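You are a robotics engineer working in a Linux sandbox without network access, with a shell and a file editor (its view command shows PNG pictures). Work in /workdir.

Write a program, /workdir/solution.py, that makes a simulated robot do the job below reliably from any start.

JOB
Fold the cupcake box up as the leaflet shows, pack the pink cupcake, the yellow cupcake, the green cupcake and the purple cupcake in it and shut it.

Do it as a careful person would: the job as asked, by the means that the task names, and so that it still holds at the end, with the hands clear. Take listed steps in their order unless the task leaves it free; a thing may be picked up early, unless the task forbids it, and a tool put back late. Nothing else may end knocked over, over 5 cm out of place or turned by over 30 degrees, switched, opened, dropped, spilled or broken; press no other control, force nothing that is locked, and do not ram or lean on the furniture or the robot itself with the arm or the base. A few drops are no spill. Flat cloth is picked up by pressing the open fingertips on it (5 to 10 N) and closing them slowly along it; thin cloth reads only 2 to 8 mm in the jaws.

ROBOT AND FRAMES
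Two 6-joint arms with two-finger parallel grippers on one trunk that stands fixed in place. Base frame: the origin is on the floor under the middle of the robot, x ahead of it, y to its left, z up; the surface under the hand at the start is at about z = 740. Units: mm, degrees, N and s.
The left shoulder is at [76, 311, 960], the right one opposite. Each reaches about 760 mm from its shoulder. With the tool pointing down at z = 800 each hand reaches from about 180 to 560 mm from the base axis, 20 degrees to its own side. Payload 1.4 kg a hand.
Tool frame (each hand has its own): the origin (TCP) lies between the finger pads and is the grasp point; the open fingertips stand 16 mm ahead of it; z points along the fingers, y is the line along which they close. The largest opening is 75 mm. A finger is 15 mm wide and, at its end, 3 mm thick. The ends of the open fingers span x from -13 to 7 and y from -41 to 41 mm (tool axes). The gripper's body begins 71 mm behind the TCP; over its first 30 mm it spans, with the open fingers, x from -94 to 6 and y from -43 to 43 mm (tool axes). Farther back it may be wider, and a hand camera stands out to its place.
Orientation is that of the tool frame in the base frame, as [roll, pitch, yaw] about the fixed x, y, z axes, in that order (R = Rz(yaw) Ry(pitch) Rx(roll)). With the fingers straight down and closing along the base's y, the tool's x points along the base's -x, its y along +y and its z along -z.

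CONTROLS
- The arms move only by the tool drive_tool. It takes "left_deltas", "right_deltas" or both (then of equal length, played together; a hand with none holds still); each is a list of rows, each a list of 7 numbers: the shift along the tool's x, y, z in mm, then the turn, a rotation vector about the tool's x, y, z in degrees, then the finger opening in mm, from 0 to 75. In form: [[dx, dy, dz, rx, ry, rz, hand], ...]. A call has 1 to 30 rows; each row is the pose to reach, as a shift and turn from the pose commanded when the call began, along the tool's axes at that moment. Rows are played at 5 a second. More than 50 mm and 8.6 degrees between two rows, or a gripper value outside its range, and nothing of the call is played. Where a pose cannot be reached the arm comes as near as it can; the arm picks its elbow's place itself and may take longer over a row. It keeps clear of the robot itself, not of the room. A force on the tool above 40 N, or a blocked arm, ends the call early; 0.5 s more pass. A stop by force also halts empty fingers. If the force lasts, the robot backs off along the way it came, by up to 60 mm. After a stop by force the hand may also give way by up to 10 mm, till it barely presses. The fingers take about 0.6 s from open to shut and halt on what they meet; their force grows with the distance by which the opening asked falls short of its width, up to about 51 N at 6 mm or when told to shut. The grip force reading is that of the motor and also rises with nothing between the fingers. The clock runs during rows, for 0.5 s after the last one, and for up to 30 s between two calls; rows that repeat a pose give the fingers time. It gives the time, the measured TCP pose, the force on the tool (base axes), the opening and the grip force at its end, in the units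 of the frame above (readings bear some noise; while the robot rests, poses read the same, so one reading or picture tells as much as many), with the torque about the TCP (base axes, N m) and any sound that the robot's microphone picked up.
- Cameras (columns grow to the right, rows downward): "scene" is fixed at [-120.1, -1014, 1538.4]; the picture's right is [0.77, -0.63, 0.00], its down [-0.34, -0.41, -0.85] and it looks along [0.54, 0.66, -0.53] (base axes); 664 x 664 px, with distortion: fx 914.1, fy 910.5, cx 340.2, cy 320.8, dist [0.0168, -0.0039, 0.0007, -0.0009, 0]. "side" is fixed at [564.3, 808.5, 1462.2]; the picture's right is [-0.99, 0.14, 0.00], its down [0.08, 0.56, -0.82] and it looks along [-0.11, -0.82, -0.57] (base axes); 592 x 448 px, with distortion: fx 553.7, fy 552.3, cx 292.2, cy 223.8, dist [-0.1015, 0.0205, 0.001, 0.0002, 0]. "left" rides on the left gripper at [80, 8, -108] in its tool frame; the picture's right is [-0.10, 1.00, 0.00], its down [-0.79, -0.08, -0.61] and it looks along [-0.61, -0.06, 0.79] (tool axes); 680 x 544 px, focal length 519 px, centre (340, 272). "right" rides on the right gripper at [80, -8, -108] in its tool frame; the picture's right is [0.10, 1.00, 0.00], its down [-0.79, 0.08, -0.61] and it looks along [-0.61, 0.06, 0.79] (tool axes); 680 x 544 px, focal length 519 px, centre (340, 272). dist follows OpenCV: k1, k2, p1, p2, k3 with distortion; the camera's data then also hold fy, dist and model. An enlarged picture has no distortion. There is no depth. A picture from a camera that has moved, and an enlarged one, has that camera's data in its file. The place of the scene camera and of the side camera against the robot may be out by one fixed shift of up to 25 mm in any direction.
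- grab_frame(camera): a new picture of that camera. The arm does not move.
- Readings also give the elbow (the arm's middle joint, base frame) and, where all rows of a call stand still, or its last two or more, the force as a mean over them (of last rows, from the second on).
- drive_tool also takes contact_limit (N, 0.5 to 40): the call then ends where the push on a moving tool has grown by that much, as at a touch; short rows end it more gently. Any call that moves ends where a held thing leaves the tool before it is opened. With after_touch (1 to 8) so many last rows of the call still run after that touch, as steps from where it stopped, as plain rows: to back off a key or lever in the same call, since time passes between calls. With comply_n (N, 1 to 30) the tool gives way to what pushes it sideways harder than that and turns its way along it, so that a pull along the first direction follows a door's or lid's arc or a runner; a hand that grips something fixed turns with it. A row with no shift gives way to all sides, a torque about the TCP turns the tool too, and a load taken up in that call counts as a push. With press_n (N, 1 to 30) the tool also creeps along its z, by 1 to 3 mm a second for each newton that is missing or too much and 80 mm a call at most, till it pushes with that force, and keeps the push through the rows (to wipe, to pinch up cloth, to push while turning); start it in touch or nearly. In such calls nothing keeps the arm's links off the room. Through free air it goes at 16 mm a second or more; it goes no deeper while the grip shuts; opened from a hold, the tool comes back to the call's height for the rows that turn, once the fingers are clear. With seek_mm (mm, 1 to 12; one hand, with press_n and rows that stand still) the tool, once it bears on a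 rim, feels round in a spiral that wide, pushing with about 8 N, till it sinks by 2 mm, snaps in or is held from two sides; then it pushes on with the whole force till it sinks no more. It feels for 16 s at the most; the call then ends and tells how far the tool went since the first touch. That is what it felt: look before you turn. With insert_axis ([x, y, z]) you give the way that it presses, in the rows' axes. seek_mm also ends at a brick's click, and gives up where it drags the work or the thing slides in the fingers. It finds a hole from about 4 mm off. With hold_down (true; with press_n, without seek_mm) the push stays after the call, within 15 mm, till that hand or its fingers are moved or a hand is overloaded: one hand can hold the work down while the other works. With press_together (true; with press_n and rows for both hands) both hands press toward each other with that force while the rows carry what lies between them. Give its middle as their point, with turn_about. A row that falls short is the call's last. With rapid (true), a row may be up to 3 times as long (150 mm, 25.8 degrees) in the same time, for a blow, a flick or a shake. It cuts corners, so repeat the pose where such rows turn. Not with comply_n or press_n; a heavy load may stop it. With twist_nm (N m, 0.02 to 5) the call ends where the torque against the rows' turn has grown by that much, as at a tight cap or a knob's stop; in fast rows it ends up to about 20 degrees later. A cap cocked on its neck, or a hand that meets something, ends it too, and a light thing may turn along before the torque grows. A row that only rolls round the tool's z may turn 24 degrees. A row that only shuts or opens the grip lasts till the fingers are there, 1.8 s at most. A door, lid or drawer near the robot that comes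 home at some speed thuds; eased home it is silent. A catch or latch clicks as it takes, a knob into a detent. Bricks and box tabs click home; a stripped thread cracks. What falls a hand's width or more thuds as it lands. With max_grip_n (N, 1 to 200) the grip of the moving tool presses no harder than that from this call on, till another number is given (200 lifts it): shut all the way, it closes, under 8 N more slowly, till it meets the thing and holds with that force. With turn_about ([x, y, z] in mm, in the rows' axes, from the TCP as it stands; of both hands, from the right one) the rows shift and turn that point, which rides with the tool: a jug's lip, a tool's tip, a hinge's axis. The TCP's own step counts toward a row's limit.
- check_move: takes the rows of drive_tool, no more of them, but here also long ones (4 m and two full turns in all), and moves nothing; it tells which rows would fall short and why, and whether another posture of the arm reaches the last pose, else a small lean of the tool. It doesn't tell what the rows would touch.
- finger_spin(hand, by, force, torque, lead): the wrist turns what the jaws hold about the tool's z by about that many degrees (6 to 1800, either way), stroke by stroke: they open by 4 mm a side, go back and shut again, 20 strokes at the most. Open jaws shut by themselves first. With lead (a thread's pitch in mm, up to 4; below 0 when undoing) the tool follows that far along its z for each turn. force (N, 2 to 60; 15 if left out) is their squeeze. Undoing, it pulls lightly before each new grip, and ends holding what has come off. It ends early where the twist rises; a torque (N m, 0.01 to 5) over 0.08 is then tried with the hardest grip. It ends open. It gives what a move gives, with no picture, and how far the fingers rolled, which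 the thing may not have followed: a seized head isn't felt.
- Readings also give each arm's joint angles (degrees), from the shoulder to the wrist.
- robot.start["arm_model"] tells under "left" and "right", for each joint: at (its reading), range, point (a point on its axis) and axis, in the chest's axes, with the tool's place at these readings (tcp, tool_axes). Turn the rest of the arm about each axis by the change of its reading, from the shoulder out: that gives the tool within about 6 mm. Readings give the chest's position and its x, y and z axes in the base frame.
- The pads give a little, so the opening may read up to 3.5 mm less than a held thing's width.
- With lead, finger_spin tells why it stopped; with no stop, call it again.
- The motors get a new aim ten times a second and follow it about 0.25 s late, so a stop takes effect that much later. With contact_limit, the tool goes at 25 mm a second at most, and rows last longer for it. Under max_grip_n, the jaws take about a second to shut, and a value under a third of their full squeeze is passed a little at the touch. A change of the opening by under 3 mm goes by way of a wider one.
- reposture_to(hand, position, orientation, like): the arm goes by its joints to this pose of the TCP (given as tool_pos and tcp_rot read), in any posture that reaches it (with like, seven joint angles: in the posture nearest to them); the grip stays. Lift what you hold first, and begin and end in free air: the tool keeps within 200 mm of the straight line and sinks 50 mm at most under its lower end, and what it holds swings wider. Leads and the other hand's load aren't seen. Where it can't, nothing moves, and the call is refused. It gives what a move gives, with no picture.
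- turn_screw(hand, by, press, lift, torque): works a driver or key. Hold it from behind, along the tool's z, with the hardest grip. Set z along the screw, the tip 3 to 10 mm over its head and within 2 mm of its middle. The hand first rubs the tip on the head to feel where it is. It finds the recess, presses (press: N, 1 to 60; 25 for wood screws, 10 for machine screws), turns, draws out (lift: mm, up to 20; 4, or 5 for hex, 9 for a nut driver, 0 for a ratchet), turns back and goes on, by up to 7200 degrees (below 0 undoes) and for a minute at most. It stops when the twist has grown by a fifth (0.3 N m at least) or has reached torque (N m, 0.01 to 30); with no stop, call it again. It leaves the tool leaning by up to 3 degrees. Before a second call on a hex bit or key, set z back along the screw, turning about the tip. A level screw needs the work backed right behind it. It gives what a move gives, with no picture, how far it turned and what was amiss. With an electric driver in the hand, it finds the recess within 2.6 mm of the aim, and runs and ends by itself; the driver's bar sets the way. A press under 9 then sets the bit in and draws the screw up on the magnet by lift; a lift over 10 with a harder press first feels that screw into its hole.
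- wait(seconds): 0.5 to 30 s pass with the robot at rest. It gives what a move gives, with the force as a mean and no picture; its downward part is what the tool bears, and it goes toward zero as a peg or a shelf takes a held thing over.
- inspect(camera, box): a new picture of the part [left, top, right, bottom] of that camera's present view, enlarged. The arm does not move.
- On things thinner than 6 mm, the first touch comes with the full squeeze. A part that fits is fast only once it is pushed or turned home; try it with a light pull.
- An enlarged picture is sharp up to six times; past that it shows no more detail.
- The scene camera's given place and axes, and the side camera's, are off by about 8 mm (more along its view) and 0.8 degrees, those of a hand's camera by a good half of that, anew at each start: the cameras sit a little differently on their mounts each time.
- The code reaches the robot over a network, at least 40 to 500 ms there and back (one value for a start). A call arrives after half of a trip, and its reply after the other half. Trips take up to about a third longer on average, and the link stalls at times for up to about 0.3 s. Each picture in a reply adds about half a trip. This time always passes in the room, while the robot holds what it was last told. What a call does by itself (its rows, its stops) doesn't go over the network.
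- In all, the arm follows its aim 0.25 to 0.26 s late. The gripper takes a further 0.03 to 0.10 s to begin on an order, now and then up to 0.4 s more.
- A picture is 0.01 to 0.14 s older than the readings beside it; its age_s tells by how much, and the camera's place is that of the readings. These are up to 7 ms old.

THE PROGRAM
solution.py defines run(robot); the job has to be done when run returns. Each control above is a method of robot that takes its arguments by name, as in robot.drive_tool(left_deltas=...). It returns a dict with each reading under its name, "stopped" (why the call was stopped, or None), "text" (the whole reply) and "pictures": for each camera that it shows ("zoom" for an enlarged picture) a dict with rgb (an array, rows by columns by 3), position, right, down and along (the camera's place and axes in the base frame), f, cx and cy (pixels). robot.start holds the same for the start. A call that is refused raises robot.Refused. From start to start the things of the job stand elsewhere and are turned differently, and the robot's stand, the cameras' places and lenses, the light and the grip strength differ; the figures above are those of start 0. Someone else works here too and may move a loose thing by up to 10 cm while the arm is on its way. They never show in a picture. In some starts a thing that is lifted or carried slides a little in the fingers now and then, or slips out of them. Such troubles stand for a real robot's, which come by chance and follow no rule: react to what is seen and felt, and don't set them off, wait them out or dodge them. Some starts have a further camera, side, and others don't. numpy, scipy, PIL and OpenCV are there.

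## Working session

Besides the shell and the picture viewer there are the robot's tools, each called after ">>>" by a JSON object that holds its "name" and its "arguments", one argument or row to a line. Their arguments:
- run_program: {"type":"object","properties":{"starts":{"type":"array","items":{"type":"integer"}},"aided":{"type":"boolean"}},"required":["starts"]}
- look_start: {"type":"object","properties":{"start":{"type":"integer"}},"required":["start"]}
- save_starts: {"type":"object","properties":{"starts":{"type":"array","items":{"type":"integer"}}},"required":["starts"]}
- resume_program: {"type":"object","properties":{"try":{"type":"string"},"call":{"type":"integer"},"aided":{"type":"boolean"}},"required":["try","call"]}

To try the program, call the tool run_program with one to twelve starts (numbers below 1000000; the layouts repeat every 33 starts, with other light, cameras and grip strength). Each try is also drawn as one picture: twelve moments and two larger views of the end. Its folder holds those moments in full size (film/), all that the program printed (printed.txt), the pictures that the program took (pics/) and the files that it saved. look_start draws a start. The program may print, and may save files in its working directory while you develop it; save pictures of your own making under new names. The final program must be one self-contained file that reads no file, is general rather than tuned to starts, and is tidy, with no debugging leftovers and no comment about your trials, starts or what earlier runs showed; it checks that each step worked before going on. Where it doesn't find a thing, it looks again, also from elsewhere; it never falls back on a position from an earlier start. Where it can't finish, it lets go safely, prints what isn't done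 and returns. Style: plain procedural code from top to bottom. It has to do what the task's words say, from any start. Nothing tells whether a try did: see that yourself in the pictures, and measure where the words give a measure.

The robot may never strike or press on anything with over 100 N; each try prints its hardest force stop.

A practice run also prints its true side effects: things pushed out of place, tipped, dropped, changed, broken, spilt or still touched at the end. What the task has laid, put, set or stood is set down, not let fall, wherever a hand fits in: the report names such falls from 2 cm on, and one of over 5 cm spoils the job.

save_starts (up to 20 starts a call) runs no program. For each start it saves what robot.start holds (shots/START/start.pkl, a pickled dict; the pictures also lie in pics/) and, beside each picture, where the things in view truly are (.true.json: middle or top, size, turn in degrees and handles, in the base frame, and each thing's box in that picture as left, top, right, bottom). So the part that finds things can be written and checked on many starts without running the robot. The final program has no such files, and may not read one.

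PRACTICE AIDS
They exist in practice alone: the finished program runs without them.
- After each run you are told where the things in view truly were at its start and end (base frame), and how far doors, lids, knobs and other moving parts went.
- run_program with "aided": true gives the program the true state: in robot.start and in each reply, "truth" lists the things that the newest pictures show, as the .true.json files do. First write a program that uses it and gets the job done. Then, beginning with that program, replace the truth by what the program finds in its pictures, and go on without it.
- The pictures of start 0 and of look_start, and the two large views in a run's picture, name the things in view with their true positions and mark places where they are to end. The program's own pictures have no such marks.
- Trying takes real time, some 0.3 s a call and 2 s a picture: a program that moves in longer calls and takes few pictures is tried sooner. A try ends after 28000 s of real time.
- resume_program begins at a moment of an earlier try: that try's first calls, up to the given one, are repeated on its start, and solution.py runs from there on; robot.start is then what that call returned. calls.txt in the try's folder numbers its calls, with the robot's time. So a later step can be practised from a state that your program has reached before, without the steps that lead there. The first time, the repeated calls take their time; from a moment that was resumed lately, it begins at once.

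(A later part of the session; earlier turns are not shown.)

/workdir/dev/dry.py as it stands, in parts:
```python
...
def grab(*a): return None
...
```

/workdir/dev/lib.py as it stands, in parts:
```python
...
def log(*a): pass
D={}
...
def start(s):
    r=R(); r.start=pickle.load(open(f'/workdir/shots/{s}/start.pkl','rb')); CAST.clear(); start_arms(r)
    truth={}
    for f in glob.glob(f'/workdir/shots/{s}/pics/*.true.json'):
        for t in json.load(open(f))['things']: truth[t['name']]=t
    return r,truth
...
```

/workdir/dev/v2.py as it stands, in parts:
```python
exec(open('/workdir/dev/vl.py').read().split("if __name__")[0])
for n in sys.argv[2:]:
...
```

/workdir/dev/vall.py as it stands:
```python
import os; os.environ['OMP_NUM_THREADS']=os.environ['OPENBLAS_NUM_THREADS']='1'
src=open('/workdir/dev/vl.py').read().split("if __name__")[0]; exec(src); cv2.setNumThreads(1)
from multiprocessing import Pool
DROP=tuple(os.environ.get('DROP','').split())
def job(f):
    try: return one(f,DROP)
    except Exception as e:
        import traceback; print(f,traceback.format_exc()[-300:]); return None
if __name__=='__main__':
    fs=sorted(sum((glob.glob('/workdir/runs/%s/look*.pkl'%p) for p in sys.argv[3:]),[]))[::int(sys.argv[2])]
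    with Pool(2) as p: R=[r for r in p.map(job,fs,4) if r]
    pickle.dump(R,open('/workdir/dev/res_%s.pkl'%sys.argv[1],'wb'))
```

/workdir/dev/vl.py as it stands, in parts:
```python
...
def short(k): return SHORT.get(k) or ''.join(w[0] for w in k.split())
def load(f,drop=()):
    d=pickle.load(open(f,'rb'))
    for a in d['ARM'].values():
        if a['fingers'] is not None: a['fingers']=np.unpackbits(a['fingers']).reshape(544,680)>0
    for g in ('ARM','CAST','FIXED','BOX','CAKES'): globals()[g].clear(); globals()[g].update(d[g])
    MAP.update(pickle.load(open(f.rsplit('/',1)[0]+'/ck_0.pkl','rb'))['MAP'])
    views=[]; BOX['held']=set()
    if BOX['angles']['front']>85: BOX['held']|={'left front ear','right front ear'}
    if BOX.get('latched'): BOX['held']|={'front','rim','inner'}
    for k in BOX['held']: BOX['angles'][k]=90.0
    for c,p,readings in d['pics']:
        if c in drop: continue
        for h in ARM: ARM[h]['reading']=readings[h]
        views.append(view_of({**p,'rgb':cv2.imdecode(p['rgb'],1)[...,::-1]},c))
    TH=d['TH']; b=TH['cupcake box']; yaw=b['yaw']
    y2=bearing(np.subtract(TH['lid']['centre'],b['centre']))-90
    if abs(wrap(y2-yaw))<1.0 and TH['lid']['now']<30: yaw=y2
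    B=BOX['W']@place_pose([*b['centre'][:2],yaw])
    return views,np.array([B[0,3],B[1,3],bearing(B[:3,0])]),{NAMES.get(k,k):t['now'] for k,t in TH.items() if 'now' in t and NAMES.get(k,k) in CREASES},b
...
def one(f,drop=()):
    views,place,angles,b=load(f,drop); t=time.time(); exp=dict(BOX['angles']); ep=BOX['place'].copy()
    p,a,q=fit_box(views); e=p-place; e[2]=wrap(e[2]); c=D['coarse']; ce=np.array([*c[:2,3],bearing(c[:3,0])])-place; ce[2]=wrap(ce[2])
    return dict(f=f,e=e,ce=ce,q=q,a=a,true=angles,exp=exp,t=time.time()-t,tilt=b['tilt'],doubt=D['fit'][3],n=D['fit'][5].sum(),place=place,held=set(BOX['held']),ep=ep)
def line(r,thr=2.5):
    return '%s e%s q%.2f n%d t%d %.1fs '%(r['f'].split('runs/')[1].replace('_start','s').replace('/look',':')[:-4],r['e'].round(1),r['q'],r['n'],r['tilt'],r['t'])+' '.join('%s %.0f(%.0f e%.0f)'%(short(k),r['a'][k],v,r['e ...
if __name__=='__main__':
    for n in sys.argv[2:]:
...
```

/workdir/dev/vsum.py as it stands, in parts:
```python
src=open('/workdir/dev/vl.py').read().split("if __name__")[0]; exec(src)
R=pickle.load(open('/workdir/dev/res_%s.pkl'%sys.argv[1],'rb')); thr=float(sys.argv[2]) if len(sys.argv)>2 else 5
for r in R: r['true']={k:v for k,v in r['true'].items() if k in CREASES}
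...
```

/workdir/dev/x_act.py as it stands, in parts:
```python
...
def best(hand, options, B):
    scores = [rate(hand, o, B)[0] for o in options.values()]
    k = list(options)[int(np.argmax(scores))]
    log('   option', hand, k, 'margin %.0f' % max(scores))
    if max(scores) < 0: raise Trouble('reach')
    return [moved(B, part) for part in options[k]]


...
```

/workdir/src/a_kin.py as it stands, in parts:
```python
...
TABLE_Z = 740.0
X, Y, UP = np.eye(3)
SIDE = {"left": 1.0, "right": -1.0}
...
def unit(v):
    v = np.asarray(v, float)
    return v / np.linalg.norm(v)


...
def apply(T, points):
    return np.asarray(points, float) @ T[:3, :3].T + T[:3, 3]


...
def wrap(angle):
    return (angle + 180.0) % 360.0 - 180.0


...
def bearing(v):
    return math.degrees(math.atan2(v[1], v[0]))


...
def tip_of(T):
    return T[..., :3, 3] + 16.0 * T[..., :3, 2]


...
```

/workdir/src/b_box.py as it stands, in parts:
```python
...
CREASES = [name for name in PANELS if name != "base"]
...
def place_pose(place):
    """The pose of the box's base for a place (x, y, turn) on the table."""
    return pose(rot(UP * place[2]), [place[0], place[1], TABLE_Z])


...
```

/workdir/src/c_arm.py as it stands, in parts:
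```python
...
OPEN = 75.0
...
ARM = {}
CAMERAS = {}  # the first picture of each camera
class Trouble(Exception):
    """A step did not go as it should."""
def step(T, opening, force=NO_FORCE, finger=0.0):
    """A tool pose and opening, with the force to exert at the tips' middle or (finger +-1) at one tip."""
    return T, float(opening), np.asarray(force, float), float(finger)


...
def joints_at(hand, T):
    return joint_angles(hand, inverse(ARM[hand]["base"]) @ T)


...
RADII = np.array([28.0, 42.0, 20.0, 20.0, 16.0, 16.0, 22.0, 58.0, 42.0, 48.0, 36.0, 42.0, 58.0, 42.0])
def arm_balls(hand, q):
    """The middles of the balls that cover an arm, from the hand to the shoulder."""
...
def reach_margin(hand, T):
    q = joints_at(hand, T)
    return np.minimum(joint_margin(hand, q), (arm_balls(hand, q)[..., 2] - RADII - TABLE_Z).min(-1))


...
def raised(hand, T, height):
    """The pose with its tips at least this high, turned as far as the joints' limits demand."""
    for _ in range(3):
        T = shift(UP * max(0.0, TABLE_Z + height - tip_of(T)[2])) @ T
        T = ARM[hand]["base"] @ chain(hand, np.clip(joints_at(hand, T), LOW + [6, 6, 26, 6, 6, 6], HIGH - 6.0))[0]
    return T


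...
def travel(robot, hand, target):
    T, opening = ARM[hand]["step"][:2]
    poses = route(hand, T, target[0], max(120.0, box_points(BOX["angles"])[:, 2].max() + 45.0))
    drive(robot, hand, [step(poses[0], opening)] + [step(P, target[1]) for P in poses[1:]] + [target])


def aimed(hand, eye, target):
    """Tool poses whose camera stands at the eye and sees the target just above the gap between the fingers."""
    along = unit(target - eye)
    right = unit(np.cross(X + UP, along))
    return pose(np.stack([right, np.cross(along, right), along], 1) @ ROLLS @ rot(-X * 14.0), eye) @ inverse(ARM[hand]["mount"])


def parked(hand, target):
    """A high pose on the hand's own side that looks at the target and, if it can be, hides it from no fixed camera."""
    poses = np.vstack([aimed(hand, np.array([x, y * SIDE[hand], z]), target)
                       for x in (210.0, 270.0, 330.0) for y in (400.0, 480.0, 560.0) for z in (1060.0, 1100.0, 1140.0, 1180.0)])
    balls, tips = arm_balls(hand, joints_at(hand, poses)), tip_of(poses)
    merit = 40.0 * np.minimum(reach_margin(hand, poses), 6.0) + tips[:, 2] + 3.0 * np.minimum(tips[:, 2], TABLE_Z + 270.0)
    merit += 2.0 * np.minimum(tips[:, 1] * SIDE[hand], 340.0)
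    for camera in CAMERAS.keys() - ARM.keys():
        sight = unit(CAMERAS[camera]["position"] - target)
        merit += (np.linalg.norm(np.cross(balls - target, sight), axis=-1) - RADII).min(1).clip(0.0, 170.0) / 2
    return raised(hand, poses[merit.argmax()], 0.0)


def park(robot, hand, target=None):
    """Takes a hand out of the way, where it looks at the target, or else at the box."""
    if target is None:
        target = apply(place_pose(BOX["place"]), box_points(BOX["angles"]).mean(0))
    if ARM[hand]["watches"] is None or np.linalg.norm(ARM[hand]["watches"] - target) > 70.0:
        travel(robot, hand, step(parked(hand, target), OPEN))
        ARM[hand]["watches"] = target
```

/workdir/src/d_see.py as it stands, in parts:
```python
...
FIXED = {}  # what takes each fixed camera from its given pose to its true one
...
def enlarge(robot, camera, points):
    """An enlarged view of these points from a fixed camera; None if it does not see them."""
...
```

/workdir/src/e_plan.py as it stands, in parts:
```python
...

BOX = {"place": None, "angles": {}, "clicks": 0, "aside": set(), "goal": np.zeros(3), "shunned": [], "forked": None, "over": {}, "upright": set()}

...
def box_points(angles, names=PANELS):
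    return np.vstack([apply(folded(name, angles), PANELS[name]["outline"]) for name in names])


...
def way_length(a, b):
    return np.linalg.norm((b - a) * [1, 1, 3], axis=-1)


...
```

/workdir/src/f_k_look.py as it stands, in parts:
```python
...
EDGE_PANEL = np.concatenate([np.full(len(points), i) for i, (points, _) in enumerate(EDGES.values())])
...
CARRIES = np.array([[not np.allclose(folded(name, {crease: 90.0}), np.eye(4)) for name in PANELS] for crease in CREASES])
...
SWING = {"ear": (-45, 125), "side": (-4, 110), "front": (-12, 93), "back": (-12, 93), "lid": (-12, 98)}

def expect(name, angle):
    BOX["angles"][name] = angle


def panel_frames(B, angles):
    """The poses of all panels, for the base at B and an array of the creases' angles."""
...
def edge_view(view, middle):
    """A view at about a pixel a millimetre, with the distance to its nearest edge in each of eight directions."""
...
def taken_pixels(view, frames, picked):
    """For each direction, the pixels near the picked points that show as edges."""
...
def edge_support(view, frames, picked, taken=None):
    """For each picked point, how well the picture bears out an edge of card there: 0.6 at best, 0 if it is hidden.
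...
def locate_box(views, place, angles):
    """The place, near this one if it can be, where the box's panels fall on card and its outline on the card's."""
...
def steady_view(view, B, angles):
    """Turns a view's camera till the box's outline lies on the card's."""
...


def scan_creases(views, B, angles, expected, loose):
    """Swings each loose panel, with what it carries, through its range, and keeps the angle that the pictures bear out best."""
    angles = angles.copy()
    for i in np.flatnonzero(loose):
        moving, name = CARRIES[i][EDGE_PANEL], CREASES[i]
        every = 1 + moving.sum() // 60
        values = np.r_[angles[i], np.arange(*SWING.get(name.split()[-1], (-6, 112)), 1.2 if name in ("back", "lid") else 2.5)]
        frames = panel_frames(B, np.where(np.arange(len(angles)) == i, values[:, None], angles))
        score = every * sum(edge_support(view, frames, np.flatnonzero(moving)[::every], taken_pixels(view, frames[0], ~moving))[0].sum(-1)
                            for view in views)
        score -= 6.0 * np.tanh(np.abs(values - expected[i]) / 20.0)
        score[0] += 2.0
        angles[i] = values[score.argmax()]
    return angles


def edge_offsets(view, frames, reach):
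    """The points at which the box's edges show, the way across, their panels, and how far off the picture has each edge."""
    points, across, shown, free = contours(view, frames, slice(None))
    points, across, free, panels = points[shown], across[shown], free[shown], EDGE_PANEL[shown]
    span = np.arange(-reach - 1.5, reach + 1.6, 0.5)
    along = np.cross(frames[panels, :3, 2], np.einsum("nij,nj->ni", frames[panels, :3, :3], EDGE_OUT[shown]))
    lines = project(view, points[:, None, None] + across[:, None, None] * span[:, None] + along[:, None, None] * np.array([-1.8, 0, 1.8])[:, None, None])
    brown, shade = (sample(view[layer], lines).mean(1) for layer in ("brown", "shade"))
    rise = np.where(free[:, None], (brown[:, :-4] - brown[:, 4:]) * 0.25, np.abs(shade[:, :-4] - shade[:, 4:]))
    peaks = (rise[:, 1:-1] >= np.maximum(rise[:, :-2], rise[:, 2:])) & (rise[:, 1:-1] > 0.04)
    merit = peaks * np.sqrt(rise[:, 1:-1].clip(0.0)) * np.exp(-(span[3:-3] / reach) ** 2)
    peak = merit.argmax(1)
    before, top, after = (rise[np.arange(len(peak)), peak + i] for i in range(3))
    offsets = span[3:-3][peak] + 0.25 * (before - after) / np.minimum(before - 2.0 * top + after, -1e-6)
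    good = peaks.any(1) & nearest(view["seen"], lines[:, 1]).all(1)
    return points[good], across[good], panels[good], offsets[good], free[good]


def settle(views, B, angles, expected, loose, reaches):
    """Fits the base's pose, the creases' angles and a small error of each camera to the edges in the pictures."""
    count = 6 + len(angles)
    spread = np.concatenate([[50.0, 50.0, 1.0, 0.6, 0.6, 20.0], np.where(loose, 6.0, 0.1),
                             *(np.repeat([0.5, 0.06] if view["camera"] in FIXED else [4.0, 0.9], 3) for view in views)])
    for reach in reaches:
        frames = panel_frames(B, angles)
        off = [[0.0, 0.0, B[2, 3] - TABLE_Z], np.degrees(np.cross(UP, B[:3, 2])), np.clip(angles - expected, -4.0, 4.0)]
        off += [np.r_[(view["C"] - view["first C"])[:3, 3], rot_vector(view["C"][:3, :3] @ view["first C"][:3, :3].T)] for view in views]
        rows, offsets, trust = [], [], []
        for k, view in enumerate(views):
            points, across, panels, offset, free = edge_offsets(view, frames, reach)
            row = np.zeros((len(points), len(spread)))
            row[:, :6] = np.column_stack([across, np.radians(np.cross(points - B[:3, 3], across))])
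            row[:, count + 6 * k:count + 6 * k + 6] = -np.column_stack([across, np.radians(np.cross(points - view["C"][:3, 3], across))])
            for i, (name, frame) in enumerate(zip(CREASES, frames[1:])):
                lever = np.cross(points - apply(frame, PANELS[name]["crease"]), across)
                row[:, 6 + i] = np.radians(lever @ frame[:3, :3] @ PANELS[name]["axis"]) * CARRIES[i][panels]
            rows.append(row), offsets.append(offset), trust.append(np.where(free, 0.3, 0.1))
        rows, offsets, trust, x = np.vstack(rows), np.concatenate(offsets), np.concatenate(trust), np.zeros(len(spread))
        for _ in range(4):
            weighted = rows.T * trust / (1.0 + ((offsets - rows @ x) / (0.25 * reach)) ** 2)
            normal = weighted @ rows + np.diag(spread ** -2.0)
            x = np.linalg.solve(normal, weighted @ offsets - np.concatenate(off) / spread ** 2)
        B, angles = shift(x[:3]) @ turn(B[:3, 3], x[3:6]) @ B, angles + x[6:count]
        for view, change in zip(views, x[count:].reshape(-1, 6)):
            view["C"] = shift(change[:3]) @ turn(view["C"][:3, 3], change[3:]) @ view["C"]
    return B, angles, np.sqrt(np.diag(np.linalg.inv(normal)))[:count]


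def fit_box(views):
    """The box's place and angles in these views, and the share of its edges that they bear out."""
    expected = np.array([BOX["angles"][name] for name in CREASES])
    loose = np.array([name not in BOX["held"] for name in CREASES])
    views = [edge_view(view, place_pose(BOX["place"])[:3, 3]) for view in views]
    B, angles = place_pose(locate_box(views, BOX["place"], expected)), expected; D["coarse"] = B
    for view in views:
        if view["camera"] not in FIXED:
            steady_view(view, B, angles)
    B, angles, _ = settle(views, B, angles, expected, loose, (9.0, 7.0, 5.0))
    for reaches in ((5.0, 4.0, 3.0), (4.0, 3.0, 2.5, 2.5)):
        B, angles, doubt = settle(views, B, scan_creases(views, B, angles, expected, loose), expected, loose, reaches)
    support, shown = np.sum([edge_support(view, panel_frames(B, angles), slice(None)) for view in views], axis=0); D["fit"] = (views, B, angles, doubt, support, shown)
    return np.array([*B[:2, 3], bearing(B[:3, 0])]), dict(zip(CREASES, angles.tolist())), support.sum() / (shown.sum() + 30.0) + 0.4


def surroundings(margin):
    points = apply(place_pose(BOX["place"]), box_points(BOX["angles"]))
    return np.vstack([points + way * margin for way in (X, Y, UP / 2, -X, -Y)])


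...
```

```bash
cd /workdir && python - <<'E'
import re
s=open('src/f_k_look.py').read()
s=s.replace('''def expect(name, angle):
    BOX["angles"][name] = angle
''','''def expect(name, angle):
    """Notes that a panel was worked on, and where it should now stand."""
    BOX["angles"][name] = angle
    BOX["worked"].add(name)
''')
old=s[s.index('def scan_creases'):s.index('def edge_offsets')]
new='''def scan_creases(views, B, angles, expected, slack):
    """Swings each loose panel, with what it carries, through its range, and keeps the angle that the pictures bear out best.

    Also tells, for each crease, by how much that angle beats any that is well apart from it."""
    angles, leads = angles.copy(), np.full(len(angles), 99.0)
    for i in np.flatnonzero(slack > 1.0):
        moving, name = CARRIES[i][EDGE_PANEL], CREASES[i]
        every = 1 + moving.sum() // 60
        values = np.r_[angles[i], np.arange(*SWING.get(name.split()[-1], (-6, 112)), 1.2 if name in ("back", "lid") else 2.5)]
        trials = np.where(np.isin(CREASES, [name, "inner"] if name == "rim" else name), values[:, None], angles)
        trials[0] = angles
        frames = panel_frames(B, trials)
        score = every * sum(edge_support(view, frames, np.flatnonzero(moving)[::every], taken_pixels(view, frames[0], ~moving))[0].sum(-1)
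                            for view in views)
        score -= 50.0 / slack[i] * np.tanh(np.abs(values - expected[i]) / 20.0)
        score[0] += 2.0
        angles = trials[score.argmax()]
        leads[i] = score.max() - score[np.abs(values - angles[i]) > 9.0].max()
    return angles, leads


'''
s=s.replace(old,new)
s=s.replace('def settle(views, B, angles, expected, loose, reaches):','def settle(views, B, angles, expected, slack, reaches):')
s=s.replace('np.where(loose, 6.0, 0.1),','slack,')
old=s[s.index('def fit_box'):s.index('def surroundings')]
new='''def fit_box(views):
    """The box's place and angles in these views, the share of its edges that they bear out, and how sure each angle is."""
    expected = np.array([BOX["angles"][name] for name in CREASES])
    slack = np.array([0.1 if name in BOX["held"] else 8.0 if name in BOX["worked"] else 2.5 for name in CREASES])
    views = [edge_view(view, place_pose(BOX["place"])[:3, 3]) for view in views]
    B, angles = place_pose(locate_box(views, BOX["place"], expected)), expected; D["coarse"] = B
    for view in views:
        if view["camera"] not in FIXED:
            steady_view(view, B, angles)
    B, angles, _ = settle(views, B, angles, expected, slack, (9.0, 7.0, 5.0))
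    for reaches in ((5.0, 4.0, 3.0), (4.0, 3.0, 2.5, 2.5)):
        angles, leads = scan_creases(views, B, angles, expected, slack)
        B, angles, doubt = settle(views, B, angles, expected, slack, reaches)
    support, shown = np.sum([edge_support(view, panel_frames(B, angles), slice(None)) for view in views], axis=0); D["fit"] = (views, B, angles, doubt, support, shown)
    return np.array([*B[:2, 3], bearing(B[:3, 0])]), dict(zip(CREASES, angles.tolist())), support.sum() / (shown.sum() + 30.0) + 0.4, dict(zip(CREASES, leads))


'''
s=s.replace(old,new)
open('src/f_k_look.py','w').write(s)
s=open('src/e_plan.py').read()
s=s.replace('''"over": {}, "upright": set()}''','''"over": {}, "upright": set(),
       "worked": set(), "held": set()}''')
open('src/e_plan.py','w').write(s)
s=open('dev/vl.py').read()
s=s.replace('''    views=[]; BOX['held']=set()
    if BOX['angles']['front']>85: BOX['held']|={'left front ear','right front ear'}
    if BOX.get('latched'): BOX['held']|={'front','rim','inner'}
    for k in BOX['held']: BOX['angles'][k]=90.0
''','''    views=[]
    if 'held' not in BOX:
        BOX['held']=set(); old=d['before'][1] if d.get('before') else dict.fromkeys(CREASES,0.0)
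        BOX['worked']={k for k in CREASES if BOX['angles'][k]!=old[k]}
        if BOX.get('latched'): BOX['held']|={'front','rim','inner','left front ear','right front ear'}
        for k in BOX['held']: BOX['angles'][k]=90.0
''')
s=s.replace("p,a,q=fit_box(views);","p,a,q,leads=fit_box(views);").replace("ep=ep)","ep=ep,leads=leads,worked=set(BOX['worked']))")
s=s.replace("'%s %.0f(%.0f e%.0f)'%(short(k),r['a'][k],v,r['exp'][k])","'%s%s %.0f(%.0f e%.0f l%.0f d%.1f)'%(short(k),'*'*(k in r['worked']),r['a'][k],v,r['exp'][k],r['leads'][k],r['doubt'][6+CREASES.index(k)])")
open('dev/vl.py','w').write(s)
E
cat dev/lib.py | head -20; grep -h MARK runs/084*start1/log.txt | cut -c1-200; ls runs | tail -12; for r in runs/084*; do echo $r $(ls $r/look*.pkl | wc -l); done
(python dev/vall.py a 2 '084*' > /tmp/a.txt 2>&1; DROP=side python dev/vall.py b 3 '084*' > /tmp/b.txt 2>&1) &
sleep 1
```

```text
import glob, pickle, json, sys, time
exec(''.join(open(f).read() for f in sorted(glob.glob('/workdir/src/[a-f]*.py'))))
np.set_printoptions(precision=1, suppress=True, linewidth=220)
def log(*a): pass
D={}
class R: pass
def start(s):
    r=R(); r.start=pickle.load(open(f'/workdir/shots/{s}/start.pkl','rb')); CAST.clear(); start_arms(r)
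    truth={}
    for f in glob.glob(f'/workdir/shots/{s}/pics/*.true.json'):
        for t in json.load(open(f))['things']: truth[t['name']]=t
    return r,truth
def save(name,ims,cols):
    h=max(i.shape[0] for i in ims); w=max(i.shape[1] for i in ims)
    out=np.zeros((h*((len(ims)+cols-1)//cols),w*cols,3),np.uint8)
    for k,i in enumerate(ims): out[k//cols*h:k//cols*h+i.shape[0],k%cols*w:k%cols*w+i.shape[1]]=np.clip(i,0,255) if i.ndim==3 else np.clip(i,0,255)[...,None]
    cv2.imwrite(name,out[...,::-1])
MARK 0 call 36 t69 {'drive_tool': (16, 26), 'grab_frame': (18, 20), 'inspect': (2, 3)} cpu 18
MARK 1 call 88 t188 {'drive_tool': (49, 77), 'grab_frame': (29, 29), 'inspect': (10, 11)} cpu 24
MARK 2 call 389 t974 {'drive_tool': (242, 715), 'grab_frame': (77, 78), 'inspect': (58, 63), 'wait': (12, 112)} cpu 53
MARK 3 call 516 t1340 {'drive_tool': (333, 940), 'grab_frame': (93, 91), 'inspect': (74, 79), 'wait': (16, 147)} cpu 65
MARK 4 call 597 t1552 {'drive_tool': (388, 1054), 'grab_frame': (105, 100), 'inspect': (86, 89), 'wait': (18, 151)} cpu 95
MARK 5 call 835 t2161 {'drive_tool': (545, 1364), 'grab_frame': (141, 127), 'inspect': (122, 117), 'wait': (27, 183)} cpu 145
MARK 6 call 917 t2365 {'drive_tool': (602, 1460), 'grab_frame': (156, 138), 'inspect': (132, 125), 'wait': (27, 183)} cpu 151
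MARK 7 call 946 t2445 {'drive_tool': (622, 1505), 'grab_frame': (160, 141), 'inspect': (136, 128), 'wait': (28, 184)} cpu 152
083_start16
083_start4
083_start5
084_start0
084_start1
084_start11
084_start13
084_start4
084_start5
084_start7
085_start4
086_start4
runs/084_start0 44
runs/084_start1 67
runs/084_start11 27
runs/084_start13 63
runs/084_start4 20
runs/084_start5 30
runs/084_start7 67
```

```bash
cd /workdir && ps aux | grep vall | head -5; cat /tmp/a.txt /tmp/b.txt; ls -la dev/res_*; grep -n "worked\|slack" src/*.py | cut -c1-160
```

```text
agent    13434  0.0  0.0   4320  2608 ?        S    07:37   0:00 grep vall
-rw-r--r-- 1 agent agent 277725 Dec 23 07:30 dev/res_a.pkl
-rw-r--r-- 1 agent agent 185103 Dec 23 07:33 dev/res_b.pkl
src/e_plan.py:9:       "worked": set(), "held": set()}
src/f_k_look.py:13:    """Notes that a panel was worked on, and where it should now stand."""
src/f_k_look.py:15:    BOX["worked"].add(name)
src/f_k_look.py:152:def scan_creases(views, B, angles, expected, slack):
src/f_k_look.py:157:    for i in np.flatnonzero(slack > 1.0):
src/f_k_look.py:166:        score -= 50.0 / slack[i] * np.tanh(np.abs(values - expected[i]) / 20.0)
src/f_k_look.py:191:def settle(views, B, angles, expected, slack, reaches):
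src/f_k_look.py:194:    spread = np.concatenate([[50.0, 50.0, 1.0, 0.6, 0.6, 20.0], slack,
src/f_k_look.py:224:    slack = np.array([0.1 if name in BOX["held"] else 8.0 if name in BOX["worked"] else 2.5 for name in CREASES])
src/f_k_look.py:230:    B, angles, _ = settle(views, B, angles, expected, slack, (9.0, 7.0, 5.0))
src/f_k_look.py:232:        angles, leads = scan_creases(views, B, angles, expected, slack)
src/f_k_look.py:233:        B, angles, doubt = settle(views, B, angles, expected, slack, reaches)
```

```bash
cd /workdir && python dev/vsum.py a 4 25 | cut -c1-220; echo; python dev/vsum.py b 5 20 | cut -c1-220
```

```text
159 t 3.7 q [-84.2  74.1  78.2  82.5]
084_start0 bias [0.4 1.5] 0.5 sd [0.9 1.7 0.2] max [2.2 4.2 0.6]
084_start1 bias [-1.   1.2] -0.1 sd [0.8 1.  0.2] max [2.  2.2 0.5]
084_start11 bias [-1.7 -2.8] 0.4 sd [0.3 0.6 0.2] max [0.5 1.2 0.4]
084_start13 bias [ 0.6 -1.9] -0.4 sd [0.8 1.1 0.2] max [1.7 2.3 0.5]
084_start4 bias [-0.5  0.7] -0.3 sd [0.5 0.4 0.2] max [0.8 1.  0.5]
084_start5 bias [2.8 2.1] -0.3 sd [0.9 1.2 0.2] max [1.8 2.6 0.4]
084_start7 bias [ 0.7 -1.6] -0.3 sd [0.6 0.9 0.2] max [1.7 2.2 0.5]
side  [-6,6) n51 0.2±1.1  [6,35) n12 -1.4±1.7  [35,70) n43 -0.6±0.8  [70,130) n212 -0.2±1.2
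ear  [-60,-6) n142 0.1±1.1  [-6,6) n254 0.0±1.2  [70,130) n158 -0.5±1.1
wing  [-6,6) n252 -0.1±1.2  [6,35) n1 -1.2±0.0  [35,70) n6 -0.6±0.9  [70,130) n59 -0.1±1.9
front  [-6,6) n113 0.4±1.1  [6,35) n3 -0.9±0.3  [70,130) n2 -0.9±0.9
rim  [-6,6) n116 0.2±0.8  [70,130) n2 -6.7±6.1
inner  [-6,6) n116 0.1±1.0  [70,130) n2 -15.5±1.7
back  [-60,-6) n3 2.1±0.9  [-6,6) n140 0.3±1.2  [6,35) n3 -1.4±0.8  [35,70) n10 -1.9±1.5  [70,130) n3 -1.1±2.1
lid  [-6,6) n145 -0.3±1.5  [6,35) n11 2.4±4.1  [70,130) n3 -1.8±0.5
flap  [-6,6) n138 -0.2±1.0  [6,35) n2 5.0±6.9  [35,70) n16 -0.5±2.2  [70,130) n3 0.8±0.8
6 bad
084s1:045 e[-1.1  1.9  0.1] q0.87 n1669 t0 3.5s I 85(102 e103 l0 d2.1)
084s1:059 e[-0.6 -0.3 -0.2] q0.84 n1993 t0 3.4s P* 41(29 e18 l2 d1.7)
084s1:065 e[ 0.3  1.7 -0.4] q0.83 n1474 t0 3.3s B 36(41 e42 l539 d0.7) L 17(11 e11 l360 d0.7)
084s4:025 e[205.6  15.9  66. ] q-0.84 n1360 t95 3.3s rfe -22(88 e88 l18 d2.5) rs 17(89 e90 l43 d2.5) rbe -24(-18 e-18 l2 d2.5) I 50(1 e1 l1 d2.5) B -7(-0 e0 l54 d1.8) lfe -20(90 e91 l2 d2.1) ls 20(87 e89 l25 d1.8) lbe* 5
084s7:045 e[ 0.8 -1.4 -0.3] q0.87 n2098 t0 3.4s T* 64(76 e75 l30 d4.6) I* 89(103 e105 l12 d3.6)
084s7:065 e[ 0.6 -2.4 -0.2] q0.86 n2175 t0 4.2s L* 14(10 e10 l416 d0.6)

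106 t 2.8 q [71.6 76.9 78.3 83. ]
084_start0 bias [-1.  -1.8] 0.5 sd [0.7 1.4 0.3] max [1.3 3.7 0.9]
084_start1 bias [-1.1  3.1] -0.0 sd [0.7 1.4 0.2] max [1.8 3.  0.7]
084_start11 bias [-1.6 -2.5] 0.3 sd [0.4 0.5 0.3] max [0.7 1.1 0.9]
084_start13 bias [ 0.6 -0.9] -0.3 sd [1.  1.4 0.2] max [2.7 3.3 0.4]
084_start4 bias [-0.3 -0.2] -0.2 sd [0.8 0.4 0.2] max [1.5 1.  0.5]
084_start5 bias [3.4 2.2] -0.3 sd [0.9 0.9 0.2] max [1.6 1.4 0.3]
084_start7 bias [ 0.9 -1.5] -0.3 sd [0.5 1.  0.1] max [1.2 2.5 0.3]
side  [-6,6) n38 0.4±1.4  [6,35) n7 -0.9±1.7  [35,70) n25 -0.7±1.2  [70,130) n142 -0.2±1.5
ear  [-60,-6) n89 0.2±1.2  [-6,6) n177 -0.0±1.3  [70,130) n106 -0.4±1.0
wing  [-6,6) n169 -0.0±1.3  [6,35) n3 -1.4±0.8  [35,70) n3 -0.1±0.8  [70,130) n37 -0.2±1.4
front  [-6,6) n76 0.5±1.0  [6,35) n2 0.3±0.5  [70,130) n2 0.2±0.2
rim  [-6,6) n78 0.2±0.7  [70,130) n2 1.4±2.0
inner  [-6,6) n78 0.1±0.7  [70,130) n2 -47.7±48.4
back  [-60,-6) n1 2.0±0.0  [-6,6) n95 0.4±1.2  [6,35) n3 -1.8±2.1  [35,70) n7 -1.9±1.0
lid  [-6,6) n98 -0.3±1.5  [6,35) n8 2.1±2.5
flap  [-6,6) n93 -0.3±1.0  [6,35) n1 -3.2±0.0  [35,70) n12 -0.6±2.4
1 bad
084s13:038 e[ 0.9 -0.4 -0.5] q0.87 n1306 t0 3.3s I* 7(103 e105 l4 d5.6)
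```

```bash
cd /workdir && cat > dev/v5.py <<'E'
src=open('/workdir/dev/vl.py').read().split("if __name__")[0]; exec(src)
for tag in sys.argv[1:]:
    R=pickle.load(open('/workdir/dev/res_%s.pkl'%tag,'rb'))
    for w in (True,False):
      for g in ('side','ear','wing','front','rim','inner','back','lid','flap'):
        L=[(r['leads'][k],r['doubt'][6+CREASES.index(k)],r['a'][k]-r['true'][k]) for r in R for k in CREASES if k.split()[-1]==g and (k in r['worked'])==w and k not in r['held'] and r['q']>0.5]
        if L: L=np.array(L); i=np.argsort(L[:,0])[:6]; print(tag,w,g,len(L),'lead',L[i,0].round(),'doubt',L[i,1].round(1),'err',L[i,2].round(),'maxdoubt %.1f'%L[:,1].max())
E
python dev/v5.py a b | cut -c1-200; grep -l "" runs/083*/log.txt; for r in runs/083*; do echo $r; grep -n -A14 "== roll_task" $r/log.txt | grep "look n" | cut -c1-150; done
```

```text
a True side 25 lead [ 75. 105. 113. 114. 127. 129.] doubt [0.4 0.4 0.4 0.4 0.5 0.7] err [-1. -1. -1. -1. -1. -1.] maxdoubt 1.0
a True ear 14 lead [27. 29. 34. 35. 43. 45.] doubt [0.8 0.8 0.9 0.8 0.9 0.8] err [ 0.  0.  1. -0. -0.  0.] maxdoubt 0.9
a True wing 12 lead [29. 29. 34. 40. 41. 42.] doubt [0.5 0.8 0.8 0.7 0.6 0.8] err [-1.  1. -1. -0. -1. -1.] maxdoubt 0.8
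a True front 2 lead [177. 471.] doubt [1.  0.5] err [-1. -2.] maxdoubt 1.0
a True rim 1 lead [30.] doubt [4.6] err [-13.] maxdoubt 4.6
a True inner 1 lead [12.] doubt [3.6] err [-14.] maxdoubt 3.6
a True back 3 lead [468. 639. 676.] doubt [0.8 0.8 0.5] err [-2. -3. -3.] maxdoubt 0.8
a True lid 2 lead [416. 510.] doubt [0.6 0.6] err [ 4. -1.] maxdoubt 0.6
a True flap 4 lead [ 1.  2. 24. 41.] doubt [7.1 1.7 1.5 0.9] err [ 1. 12. -2. -3.] maxdoubt 7.1
a False side 291 lead [11. 17. 26. 27. 33. 41.] doubt [0.5 0.3 0.6 0.6 0.3 0.5] err [ 3. -0. -1. -1.  3. -0.] maxdoubt 1.0
a False ear 536 lead [ 8.  9.  9. 10. 10. 11.] doubt [1.6 0.9 2.5 1.3 2.5 2.5] err [-2. -3.  0.  0. -0.  0.] maxdoubt 2.5
a False wing 304 lead [ 9. 10. 11. 11. 12. 12.] doubt [2.5 0.7 2.5 2.5 2.5 2.5] err [-0. -1. -0.  0. -0. -0.] maxdoubt 2.5
a False front 115 lead [69. 69. 77. 79. 85. 94.] doubt [1.1 1.1 1.1 1.3 0.9 1.3] err [-0. -1.  0.  0.  1.  1.] maxdoubt 1.4
a False rim 116 lead [16. 17. 25. 30. 31. 34.] doubt [2.1 2.3 2.1 2.  2.1 2.1] err [-0. -1. -0.  0.  1. -0.] maxdoubt 2.3
a False inner 116 lead [ 0. 40. 44. 54. 56. 57.] doubt [2.1 2.1 2.  2.1 2.1 2. ] err [-17.   0.  -0.  -0.   0.  -0.] maxdoubt 2.2
a False back 155 lead [125. 227. 276. 311. 313. 385.] doubt [1.2 1.  0.8 0.7 0.7 0.9] err [ 1. -0. -1.  1.  1. -0.] maxdoubt 1.2
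a False lid 156 lead [ 87. 155. 170. 212. 233. 236.] doubt [1.5 1.  1.3 0.8 0.8 1.1] err [-0.  2.  1. -1. -1. -0.] maxdoubt 1.5
a False flap 154 lead [ 9. 10. 11. 12. 13. 15.] doubt [1.7 1.7 2.5 2.5 2.2 2.5] err [-0. -1.  1. -0. -1. -0.] maxdoubt 2.5
b True side 16 lead [58. 60. 67. 86. 94. 98.] doubt [0.4 2.  0.5 0.7 0.4 0.5] err [-1. -2. -1. -3. -1. -1.] maxdoubt 2.0
b True ear 15 lead [12. 19. 24. 24. 30. 31.] doubt [1.1 1.1 1.1 0.8 1.  1. ] err [-0.  1. -2. -1. -1.  1.] maxdoubt 1.1
b True wing 9 lead [22. 33. 38. 43. 45. 45.] doubt [1.  0.7 0.8 0.6 0.8 0.6] err [-1. -0. -0. -0. -1.  0.] maxdoubt 1.0
b True front 3 lead [ 42. 145. 148.] doubt [1.8 1.2 1.1] err [ 1. -0.  0.] maxdoubt 1.8
b True rim 1 lead [1.] doubt [5.] err [3.] maxdoubt 5.0
b True inner 1 lead [4.] doubt [5.6] err [-96.] maxdoubt 5.6
b True back 1 lead [263.] doubt [1.] err [-2.] maxdoubt 1.0
b True flap 3 lead [22. 26. 35.] doubt [1.  1.7 0.9] err [-4. -3. -3.] maxdoubt 1.7
b False side 196 lead [18. 24. 28. 34. 45. 45.] doubt [0.7 0.6 0.6 0.6 0.6 0.6] err [-0. -1. -0. -1. -1.  2.] maxdoubt 1.3
b False ear 357 lead [10. 10. 11. 11. 11. 12.] doubt [0.6 2.  2.  1.2 2.5 2.5] err [ 1.  0.  0. -0.  1.  0.] maxdoubt 2.5
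b False wing 203 lead [ 7. 10. 13. 17. 19. 20.] doubt [0.8 1.  1.2 1.  1.4 1.4] err [-1. -2. -2. -1. -1. -1.] maxdoubt 1.5
b False front 77 lead [62. 64. 70. 71. 74. 77.] doubt [1.4 1.3 1.2 1.  1.1 0.9] err [-0. -0.  0.  0. -0.  1.] maxdoubt 1.4
b False rim 79 lead [13. 27. 29. 31. 32. 34.] doubt [2.4 2.2 2.1 2.1 2.1 2. ] err [-1. -0.  0.  1.  1.  0.] maxdoubt 2.4
b False inner 79 lead [ 1. 42. 44. 46. 52. 54.] doubt [2.5 2.  2.1 2.4 2.1 2.1] err [ 1.  0.  0.  0. -0.  0.] maxdoubt 2.5
b False back 105 lead [227. 242. 258. 294. 303. 318.] doubt [1.1 0.8 0.8 1.  0.9 1.1] err [ 1.  0. -0.  0.  1.  1.] maxdoubt 1.1
b False lid 106 lead [108. 152. 166. 197. 200. 221.] doubt [1.3 0.9 1.  1.3 1.1 1.3] err [-1. -1.  1.  3. -0. -0.] maxdoubt 1.3
b False flap 103 lead [11. 12. 14. 21. 27. 30.] doubt [1.8 1.6 1.8 1.1 1.1 1.6] err [-0. -0.  0. -1. -1.  0.] maxdoubt 1.8
runs/083_start0/log.txt
runs/083_start1/log.txt
runs/083_start11/log.txt
runs/083_start16/log.txt
runs/083_start4/log.txt
runs/083_start5/log.txt
runs/083_start0
255-look n36 c475 t1226 
279-look n38 c513 t1343 
291-look n39 c531 t1397 
303-look n40 c549 t1451 
315-look n41 c567 t1505 
327-look n42 c586 t1560 
339-look n43 c605 t1616 
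runs/083_start1
runs/083_start11
264-look n36 c478 t1158 
284-look n38 c509 t1239 
307-look n40 c547 t1347 
319-look n41 c565 t1401 
331-look n42 c584 t1454 
339-look n43 c594 t1472 
362-look n45 c633 t1583 
runs/083_start16
runs/083_start4
runs/083_start5
356-look n50 c632 t1476 
375-look n52 c661 t1551 
398-look n54 c698 t1657 
410-look n55 c716 t1711 
418-look n56 c726 t1728 
441-look n58 c763 t1838 
453-look n59 c782 t1895 
```

```bash
cd /workdir && python - <<'E'
s=open('src/f_k_look.py').read()
s=s.replace('''    for i in np.flatnonzero(slack > 1.0):
        moving, name''','''    for i in np.flatnonzero((slack > 1.0) & (np.array(CREASES) != "inner")):
        moving, name''')
old=s[s.index('def fit_box'):]
new='''def fit_box(views):
    """The box's place and angles in these views, the share of its edges that they bear out, and the panels still in doubt."""
    expected = np.array([BOX["angles"][name] for name in CREASES])
    slack = np.array([0.1 if name in BOX["held"] else 8.0 if name in BOX["worked"] else 2.5 for name in CREASES])
    views = [edge_view(view, place_pose(BOX["place"])[:3, 3]) for view in views]
    B, angles = place_pose(locate_box(views, BOX["place"], expected)), expected; D["coarse"] = B
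    for view in views:
        if view["camera"] not in FIXED:
            steady_view(view, B, angles)
    B, angles, _ = settle(views, B, angles, expected, slack, (9.0, 7.0, 5.0))
    for reaches in ((5.0, 4.0, 3.0), (4.0, 3.0, 2.5, 2.5)):
        angles, leads = scan_creases(views, B, angles, expected, slack)
        B, angles, doubts = settle(views, B, angles, expected, slack, reaches)
    support, shown = np.sum([edge_support(view, panel_frames(B, angles), slice(None)) for view in views], axis=0); D["fit"] = (views, B, angles, doubts, support, shown, leads)
    place = np.array([*B[:2, 3], BOX["place"][2] + wrap(bearing(B[:3, 0]) - BOX["place"][2])])
    hidden = {"rim", "inner"} | (set(CREASES) if angles[CREASES.index("lid")] > 75.0 else BOX["held"])
    unsure = [name for name, lead, doubt in zip(CREASES, leads, doubts[6:]) if name in BOX["worked"] - hidden and (lead < 15.0 or doubt > 1.6)]
    return place, dict(zip(CREASES, angles.tolist())), support.sum() / (shown.sum() + 30.0) + 0.4, unsure


def surroundings(margin):
    points = apply(place_pose(BOX["place"]), box_points(BOX["angles"]))
    return np.vstack([points + way * margin for way in (X, Y, UP / 2, -X, -Y)])


def box_views(robot, target, shunned, margin):
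    """Views of the box from all cameras, the hands' from places other than the shunned ones."""
    for hand in SIDE:
        try:
            park(robot, hand, target, shunned)
        except Trouble as trouble:
            print("While looking,", trouble)
    views = [grab(robot, camera) if camera in ARM else enlarge(robot, camera, surroundings(margin)) for camera in CAMERAS]
    return [view for view in views if view is not None]


def look(robot):
    """Finds where the box is and how its panels stand. While that is in doubt, the hands look again from elsewhere."""
    views, target, shunned, margin = [], None, [], 50.0
    for _ in range(6):
        views += box_views(robot, target, shunned, margin)
        place, angles, quality, unsure = fit_box(views); log("   fit q%.2f" % quality, unsure, "moved %.0f" % way_length(place, BOX["place"])) if unsure or quality < 0.75 or way_length(place, BOX["place"]) > 60.0 else None
        strayed = way_length(place, BOX["place"]) > 60.0
        if quality > 0.5:
            BOX["place"] = place
        if quality < 0.66:
            shunned = [view["C"][:3, 3] for view in views if view["camera"] in ARM] if margin > 50.0 else []
            views, margin, BOX["worked"] = [], 250.0, set(CREASES)
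        elif strayed or margin > 50.0:
            views, margin, BOX["angles"] = [], 50.0, angles
        elif unsure and len(views) < 3 * len(CAMERAS):
            shunned = [view["C"][:3, 3] for view in views if view["camera"] in ARM]
            target = apply(place_pose(place), box_points(angles, unsure).mean(0))
        else:
            BOX["angles"], BOX["worked"] = angles, set()
            return
    raise Trouble("the box is not to be seen")
'''
s=s.replace(old,new)
open('src/f_k_look.py','w').write(s)

s=open('src/c_arm.py').read()
old=s[s.index('def parked'):]
new='''def parked(hand, target, shunned=()):
    """A high pose on the hand's own side that looks at the target and hides little around it from the fixed cameras.

    Its camera keeps away from the shunned places."""
    poses = np.vstack([aimed(hand, np.array([x, y * SIDE[hand], z]), target)
                       for x in (210.0, 280.0, 350.0, 420.0, 490.0) for y in (320.0, 400.0, 480.0, 560.0) for z in (1060.0, 1120.0, 1180.0)])
    poses = poses[reach_margin(hand, poses) > -10.0]
    balls, tips = arm_balls(hand, joints_at(hand, poses)), tip_of(poses)
    merit = 40.0 * np.minimum(reach_margin(hand, poses), 6.0) + 0.5 * tips[:, 2] + 3.5 * np.minimum(tips[:, 2], TABLE_Z + 270.0)
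    merit += 1.5 * np.minimum(tips[:, 1] * SIDE[hand], 340.0)
    around = target + [[x, y, 0.0] for x in (-140.0, -50.0, 50.0, 140.0) for y in (-140.0, -50.0, 50.0, 140.0)]
    for camera in CAMERAS.keys() - ARM.keys():
        sights = np.array([unit(CAMERAS[camera]["position"] - point) for point in around])
        gaps = np.linalg.norm(np.cross(balls[:, :, None] - around, sights), axis=-1) - RADII[:, None]
        merit += 5.0 * gaps.min(1).clip(-10.0, 40.0).mean(-1)
    for eye in shunned:
        merit += 2.0 * np.linalg.norm((poses @ ARM[hand]["mount"])[:, :3, 3] - eye, axis=1).clip(max=200.0)
    return raised(hand, poses[merit.argmax()], 0.0)


def park(robot, hand, target=None, shunned=()):
    """Takes a hand out of the way, where it looks at the target, or else at the box."""
    if target is None:
        target = apply(place_pose(BOX["place"]), box_points(BOX["angles"]).mean(0))
    if shunned or ARM[hand]["watches"] is None or np.linalg.norm(ARM[hand]["watches"] - target) > 70.0:
        travel(robot, hand, step(parked(hand, target, shunned), OPEN))
        ARM[hand]["watches"] = target
'''
open('dev/old_parked.py','w').write(old.split('def park(')[0].replace('def parked','def old_parked'))
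s=s.replace(old,new)
open('src/c_arm.py','w').write(s)
s=open('dev/vl.py').read()
s=s.replace("p,a,q,leads=fit_box(views);","p,a,q,unsure=fit_box(views); leads=dict(zip(CREASES,D['fit'][6]));")
open('dev/vl.py','w').write(s)
E
cat > dev/t15.py <<'E'
exec(open('/workdir/dev/lib.py').read()); exec(open('/workdir/dev/old_parked.py').read())
def hid(hand,T,target):
    balls=arm_balls(hand,joints_at(hand,T)); around=target+[[x,y,0.] for x in range(-150,151,30) for y in range(-150,151,30)]; out=[]
    for camera in sorted(CAMERAS.keys()-ARM.keys()):
        sights=np.array([unit(CAMERAS[camera]["position"]-p) for p in around])
        out.append(((np.linalg.norm(np.cross(balls[:,None]-around,sights),axis=-1)-RADII[:,None]).min(0)<12).mean()*100)
    return np.array(out).round()
for s in (0,1,5):
    start(s); print(s,{c:np.round(p['position']) for c,p in CAMERAS.items() if c not in ARM})
    for target in ([400,-100,750],[350,100,750],[450,-350,750],[300,-250,750]):
        target=np.array(target,float)
        for hand in SIDE:
            t=time.time(); T=parked(hand,target); t=time.time()-t; O=old_parked(hand,target); e=(T@ARM[hand]['mount'])[:3,3]; T2=parked(hand,target,[e]); e2=(T2@ARM[hand]['mount'])[:3,3]; T3=parked(hand,target,[e,e2])
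            print(target[:2],hand[0],'old',(O@ARM[hand]['mount'])[:3,3].round(),hid(hand,O,target),'new',e.round(),'tip',tip_of(T).round(),hid(hand,T,target),'m%.0f'%reach_margin(hand,T),e2.round(),(T3@ARM[hand]['mount'])[:3,3].round(),'%.2f'%t)
E
python dev/t15.py
```

```text
0 {'scene': array([ -120., -1014.,  1538.]), 'side': array([ 564.,  808., 1462.])}
[ 400. -100.] l old [ 270.  400. 1140.] [0. 0.] new [ 210.  400. 1120.] tip [ 243.  273. 1053.] [0. 0.] m7 [ 420.  320. 1180.] [ 350.  400. 1060.] 0.02
[ 400. -100.] r old [ 270. -400. 1180.] [0. 0.] new [ 210. -400. 1180.] tip [ 248. -304. 1076.] [0. 0.] m10 [ 421. -400. 1120.] [ 350. -480. 1060.] 0.02
[350. 100.] l old [ 271.  400. 1181.] [0. 0.] new [ 210.  400. 1120.] tip [ 252.  294. 1027.] [0. 0.] m6 [ 420.  320. 1120.] [ 283.  481. 1061.] 0.02
[350. 100.] r old [ 330. -400. 1100.] [4. 0.] new [ 282. -400. 1121.] tip [ 289. -271. 1051.] [5. 0.] m6 [ 210. -320. 1180.] [ 420. -320. 1120.] 0.02
[ 450. -350.] l old [ 270.  400. 1100.] [0. 0.] new [ 280.  400. 1120.] tip [ 298.  261. 1075.] [0. 0.] m7 [ 420.  320. 1180.] [ 210.  320. 1180.] 0.02
[ 450. -350.] r old [ 210. -400. 1180.] [0. 0.] new [ 210. -480. 1180.] tip [ 285. -423. 1067.] [0. 0.] m9 [ 350. -320. 1180.] [ 350. -560. 1120.] 0.03
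[ 300. -250.] l old [ 293.  405. 1065.] [0. 0.] new [ 210.  320. 1180.] tip [ 207.  197. 1099.] [0. 0.] m19 [ 350.  320. 1060.] [ 348.  321. 1179.] 0.01
[ 300. -250.] r old [ 270. -400. 1140.] [0. 0.] new [ 210. -400. 1120.] tip [ 248. -327.  998.] [0. 0.] m8 [ 354. -400. 1120.] [ 281. -319. 1180.] 0.02
1 {'scene': array([ 178.,  497., 1658.]), 'side': array([  45., -697., 1549.])}
[ 400. -100.] l old [ 270.  400. 1140.] [40.  0.] new [ 210.  400. 1120.] tip [ 243.  274. 1052.] [12.  0.] m7 [ 350.  400. 1060.] [ 210.  320. 1180.] 0.01
[ 400. -100.] r old [ 270. -400. 1180.] [ 0. 39.] new [ 421. -400. 1120.] tip [ 406. -291. 1021.] [0. 2.] m6 [ 210. -400. 1180.] [ 350. -480. 1060.] 0.02
[350. 100.] l old [ 270.  400. 1180.] [68.  0.] new [ 210.  400. 1120.] tip [ 237.  296. 1020.] [22.  0.] m11 [ 420.  320. 1120.] [ 282.  481. 1061.] 0.02
[350. 100.] r old [ 270. -400. 1100.] [ 0. 74.] new [ 350. -320. 1180.] tip [ 333. -205. 1088.] [ 0. 12.] m11 [ 210. -400. 1060.] [ 210. -320. 1180.] 0.02
[ 450. -350.] l old [ 270.  400. 1100.] [0. 0.] new [ 280.  400. 1120.] tip [ 298.  262. 1074.] [0. 0.] m7 [ 490.  320. 1120.] [ 210.  320. 1180.] 0.02
[ 450. -350.] r old [ 210. -400. 1180.] [0. 0.] new [ 210. -400. 1180.] tip [ 290. -365. 1061.] [0. 0.] m9 [ 420. -400. 1180.] [ 351. -560. 1120.] 0.03
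[ 300. -250.] l old [ 293.  405. 1065.] [0. 0.] new [ 210.  320. 1180.] tip [ 207.  198. 1099.] [1. 0.] m19 [ 420.  320. 1060.] [ 210.  320. 1060.] 0.02
[ 300. -250.] r old [ 330. -400. 1140.] [0. 4.] new [ 281. -319. 1180.] tip [ 275. -276. 1039.] [0. 0.] m6 [ 210. -400. 1120.] [ 418. -401. 1060.] 0.02
5 {'scene': array([ 773.,  382., 1546.]), 'side': array([ 748., 1026., 2065.])}
[ 400. -100.] l old [ 270.  400. 1140.] [0. 0.] new [ 210.  400. 1120.] tip [ 242.  272. 1053.] [0. 0.] m7 [ 420.  320. 1180.] [ 350.  400. 1060.] 0.02
[ 400. -100.] r old [ 210. -400. 1180.] [0. 0.] new [ 210. -400. 1180.] tip [ 247. -304. 1074.] [0. 0.] m10 [ 420. -400. 1120.] [ 210. -480. 1060.] 0.03
[350. 100.] l old [ 271.  400. 1181.] [0. 0.] new [ 280.  401. 1180.] tip [ 286.  301. 1072.] [0. 0.] m6 [ 217.  485. 1063.] [ 420.  320. 1120.] 0.02
[350. 100.] r old [ 270. -400. 1100.] [0. 0.] new [ 282. -400. 1121.] tip [ 288. -271. 1050.] [0. 0.] m6 [ 420. -320. 1120.] [ 210. -320. 1180.] 0.01
[ 450. -350.] l old [ 270.  400. 1100.] [0. 0.] new [ 280.  400. 1120.] tip [ 296.  260. 1075.] [0. 0.] m7 [ 420.  320. 1180.] [ 210.  320. 1180.] 0.02
[ 450. -350.] r old [ 210. -480. 1180.] [0. 0.] new [ 210. -480. 1180.] tip [ 284. -423. 1066.] [0. 0.] m9 [ 350. -320. 1180.] [ 350. -560. 1120.] 0.04
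[ 300. -250.] l old [ 293.  405. 1066.] [0. 1.] new [ 210.  320. 1180.] tip [ 205.  197. 1099.] [0. 0.] m19 [ 420.  320. 1060.] [ 210.  320. 1060.] 0.02
[ 300. -250.] r old [ 210. -400. 1140.] [0. 0.] new [ 210. -400. 1120.] tip [ 246. -326.  997.] [0. 0.] m8 [ 353. -400. 1120.] [ 281. -319. 1180.] 0.03
```

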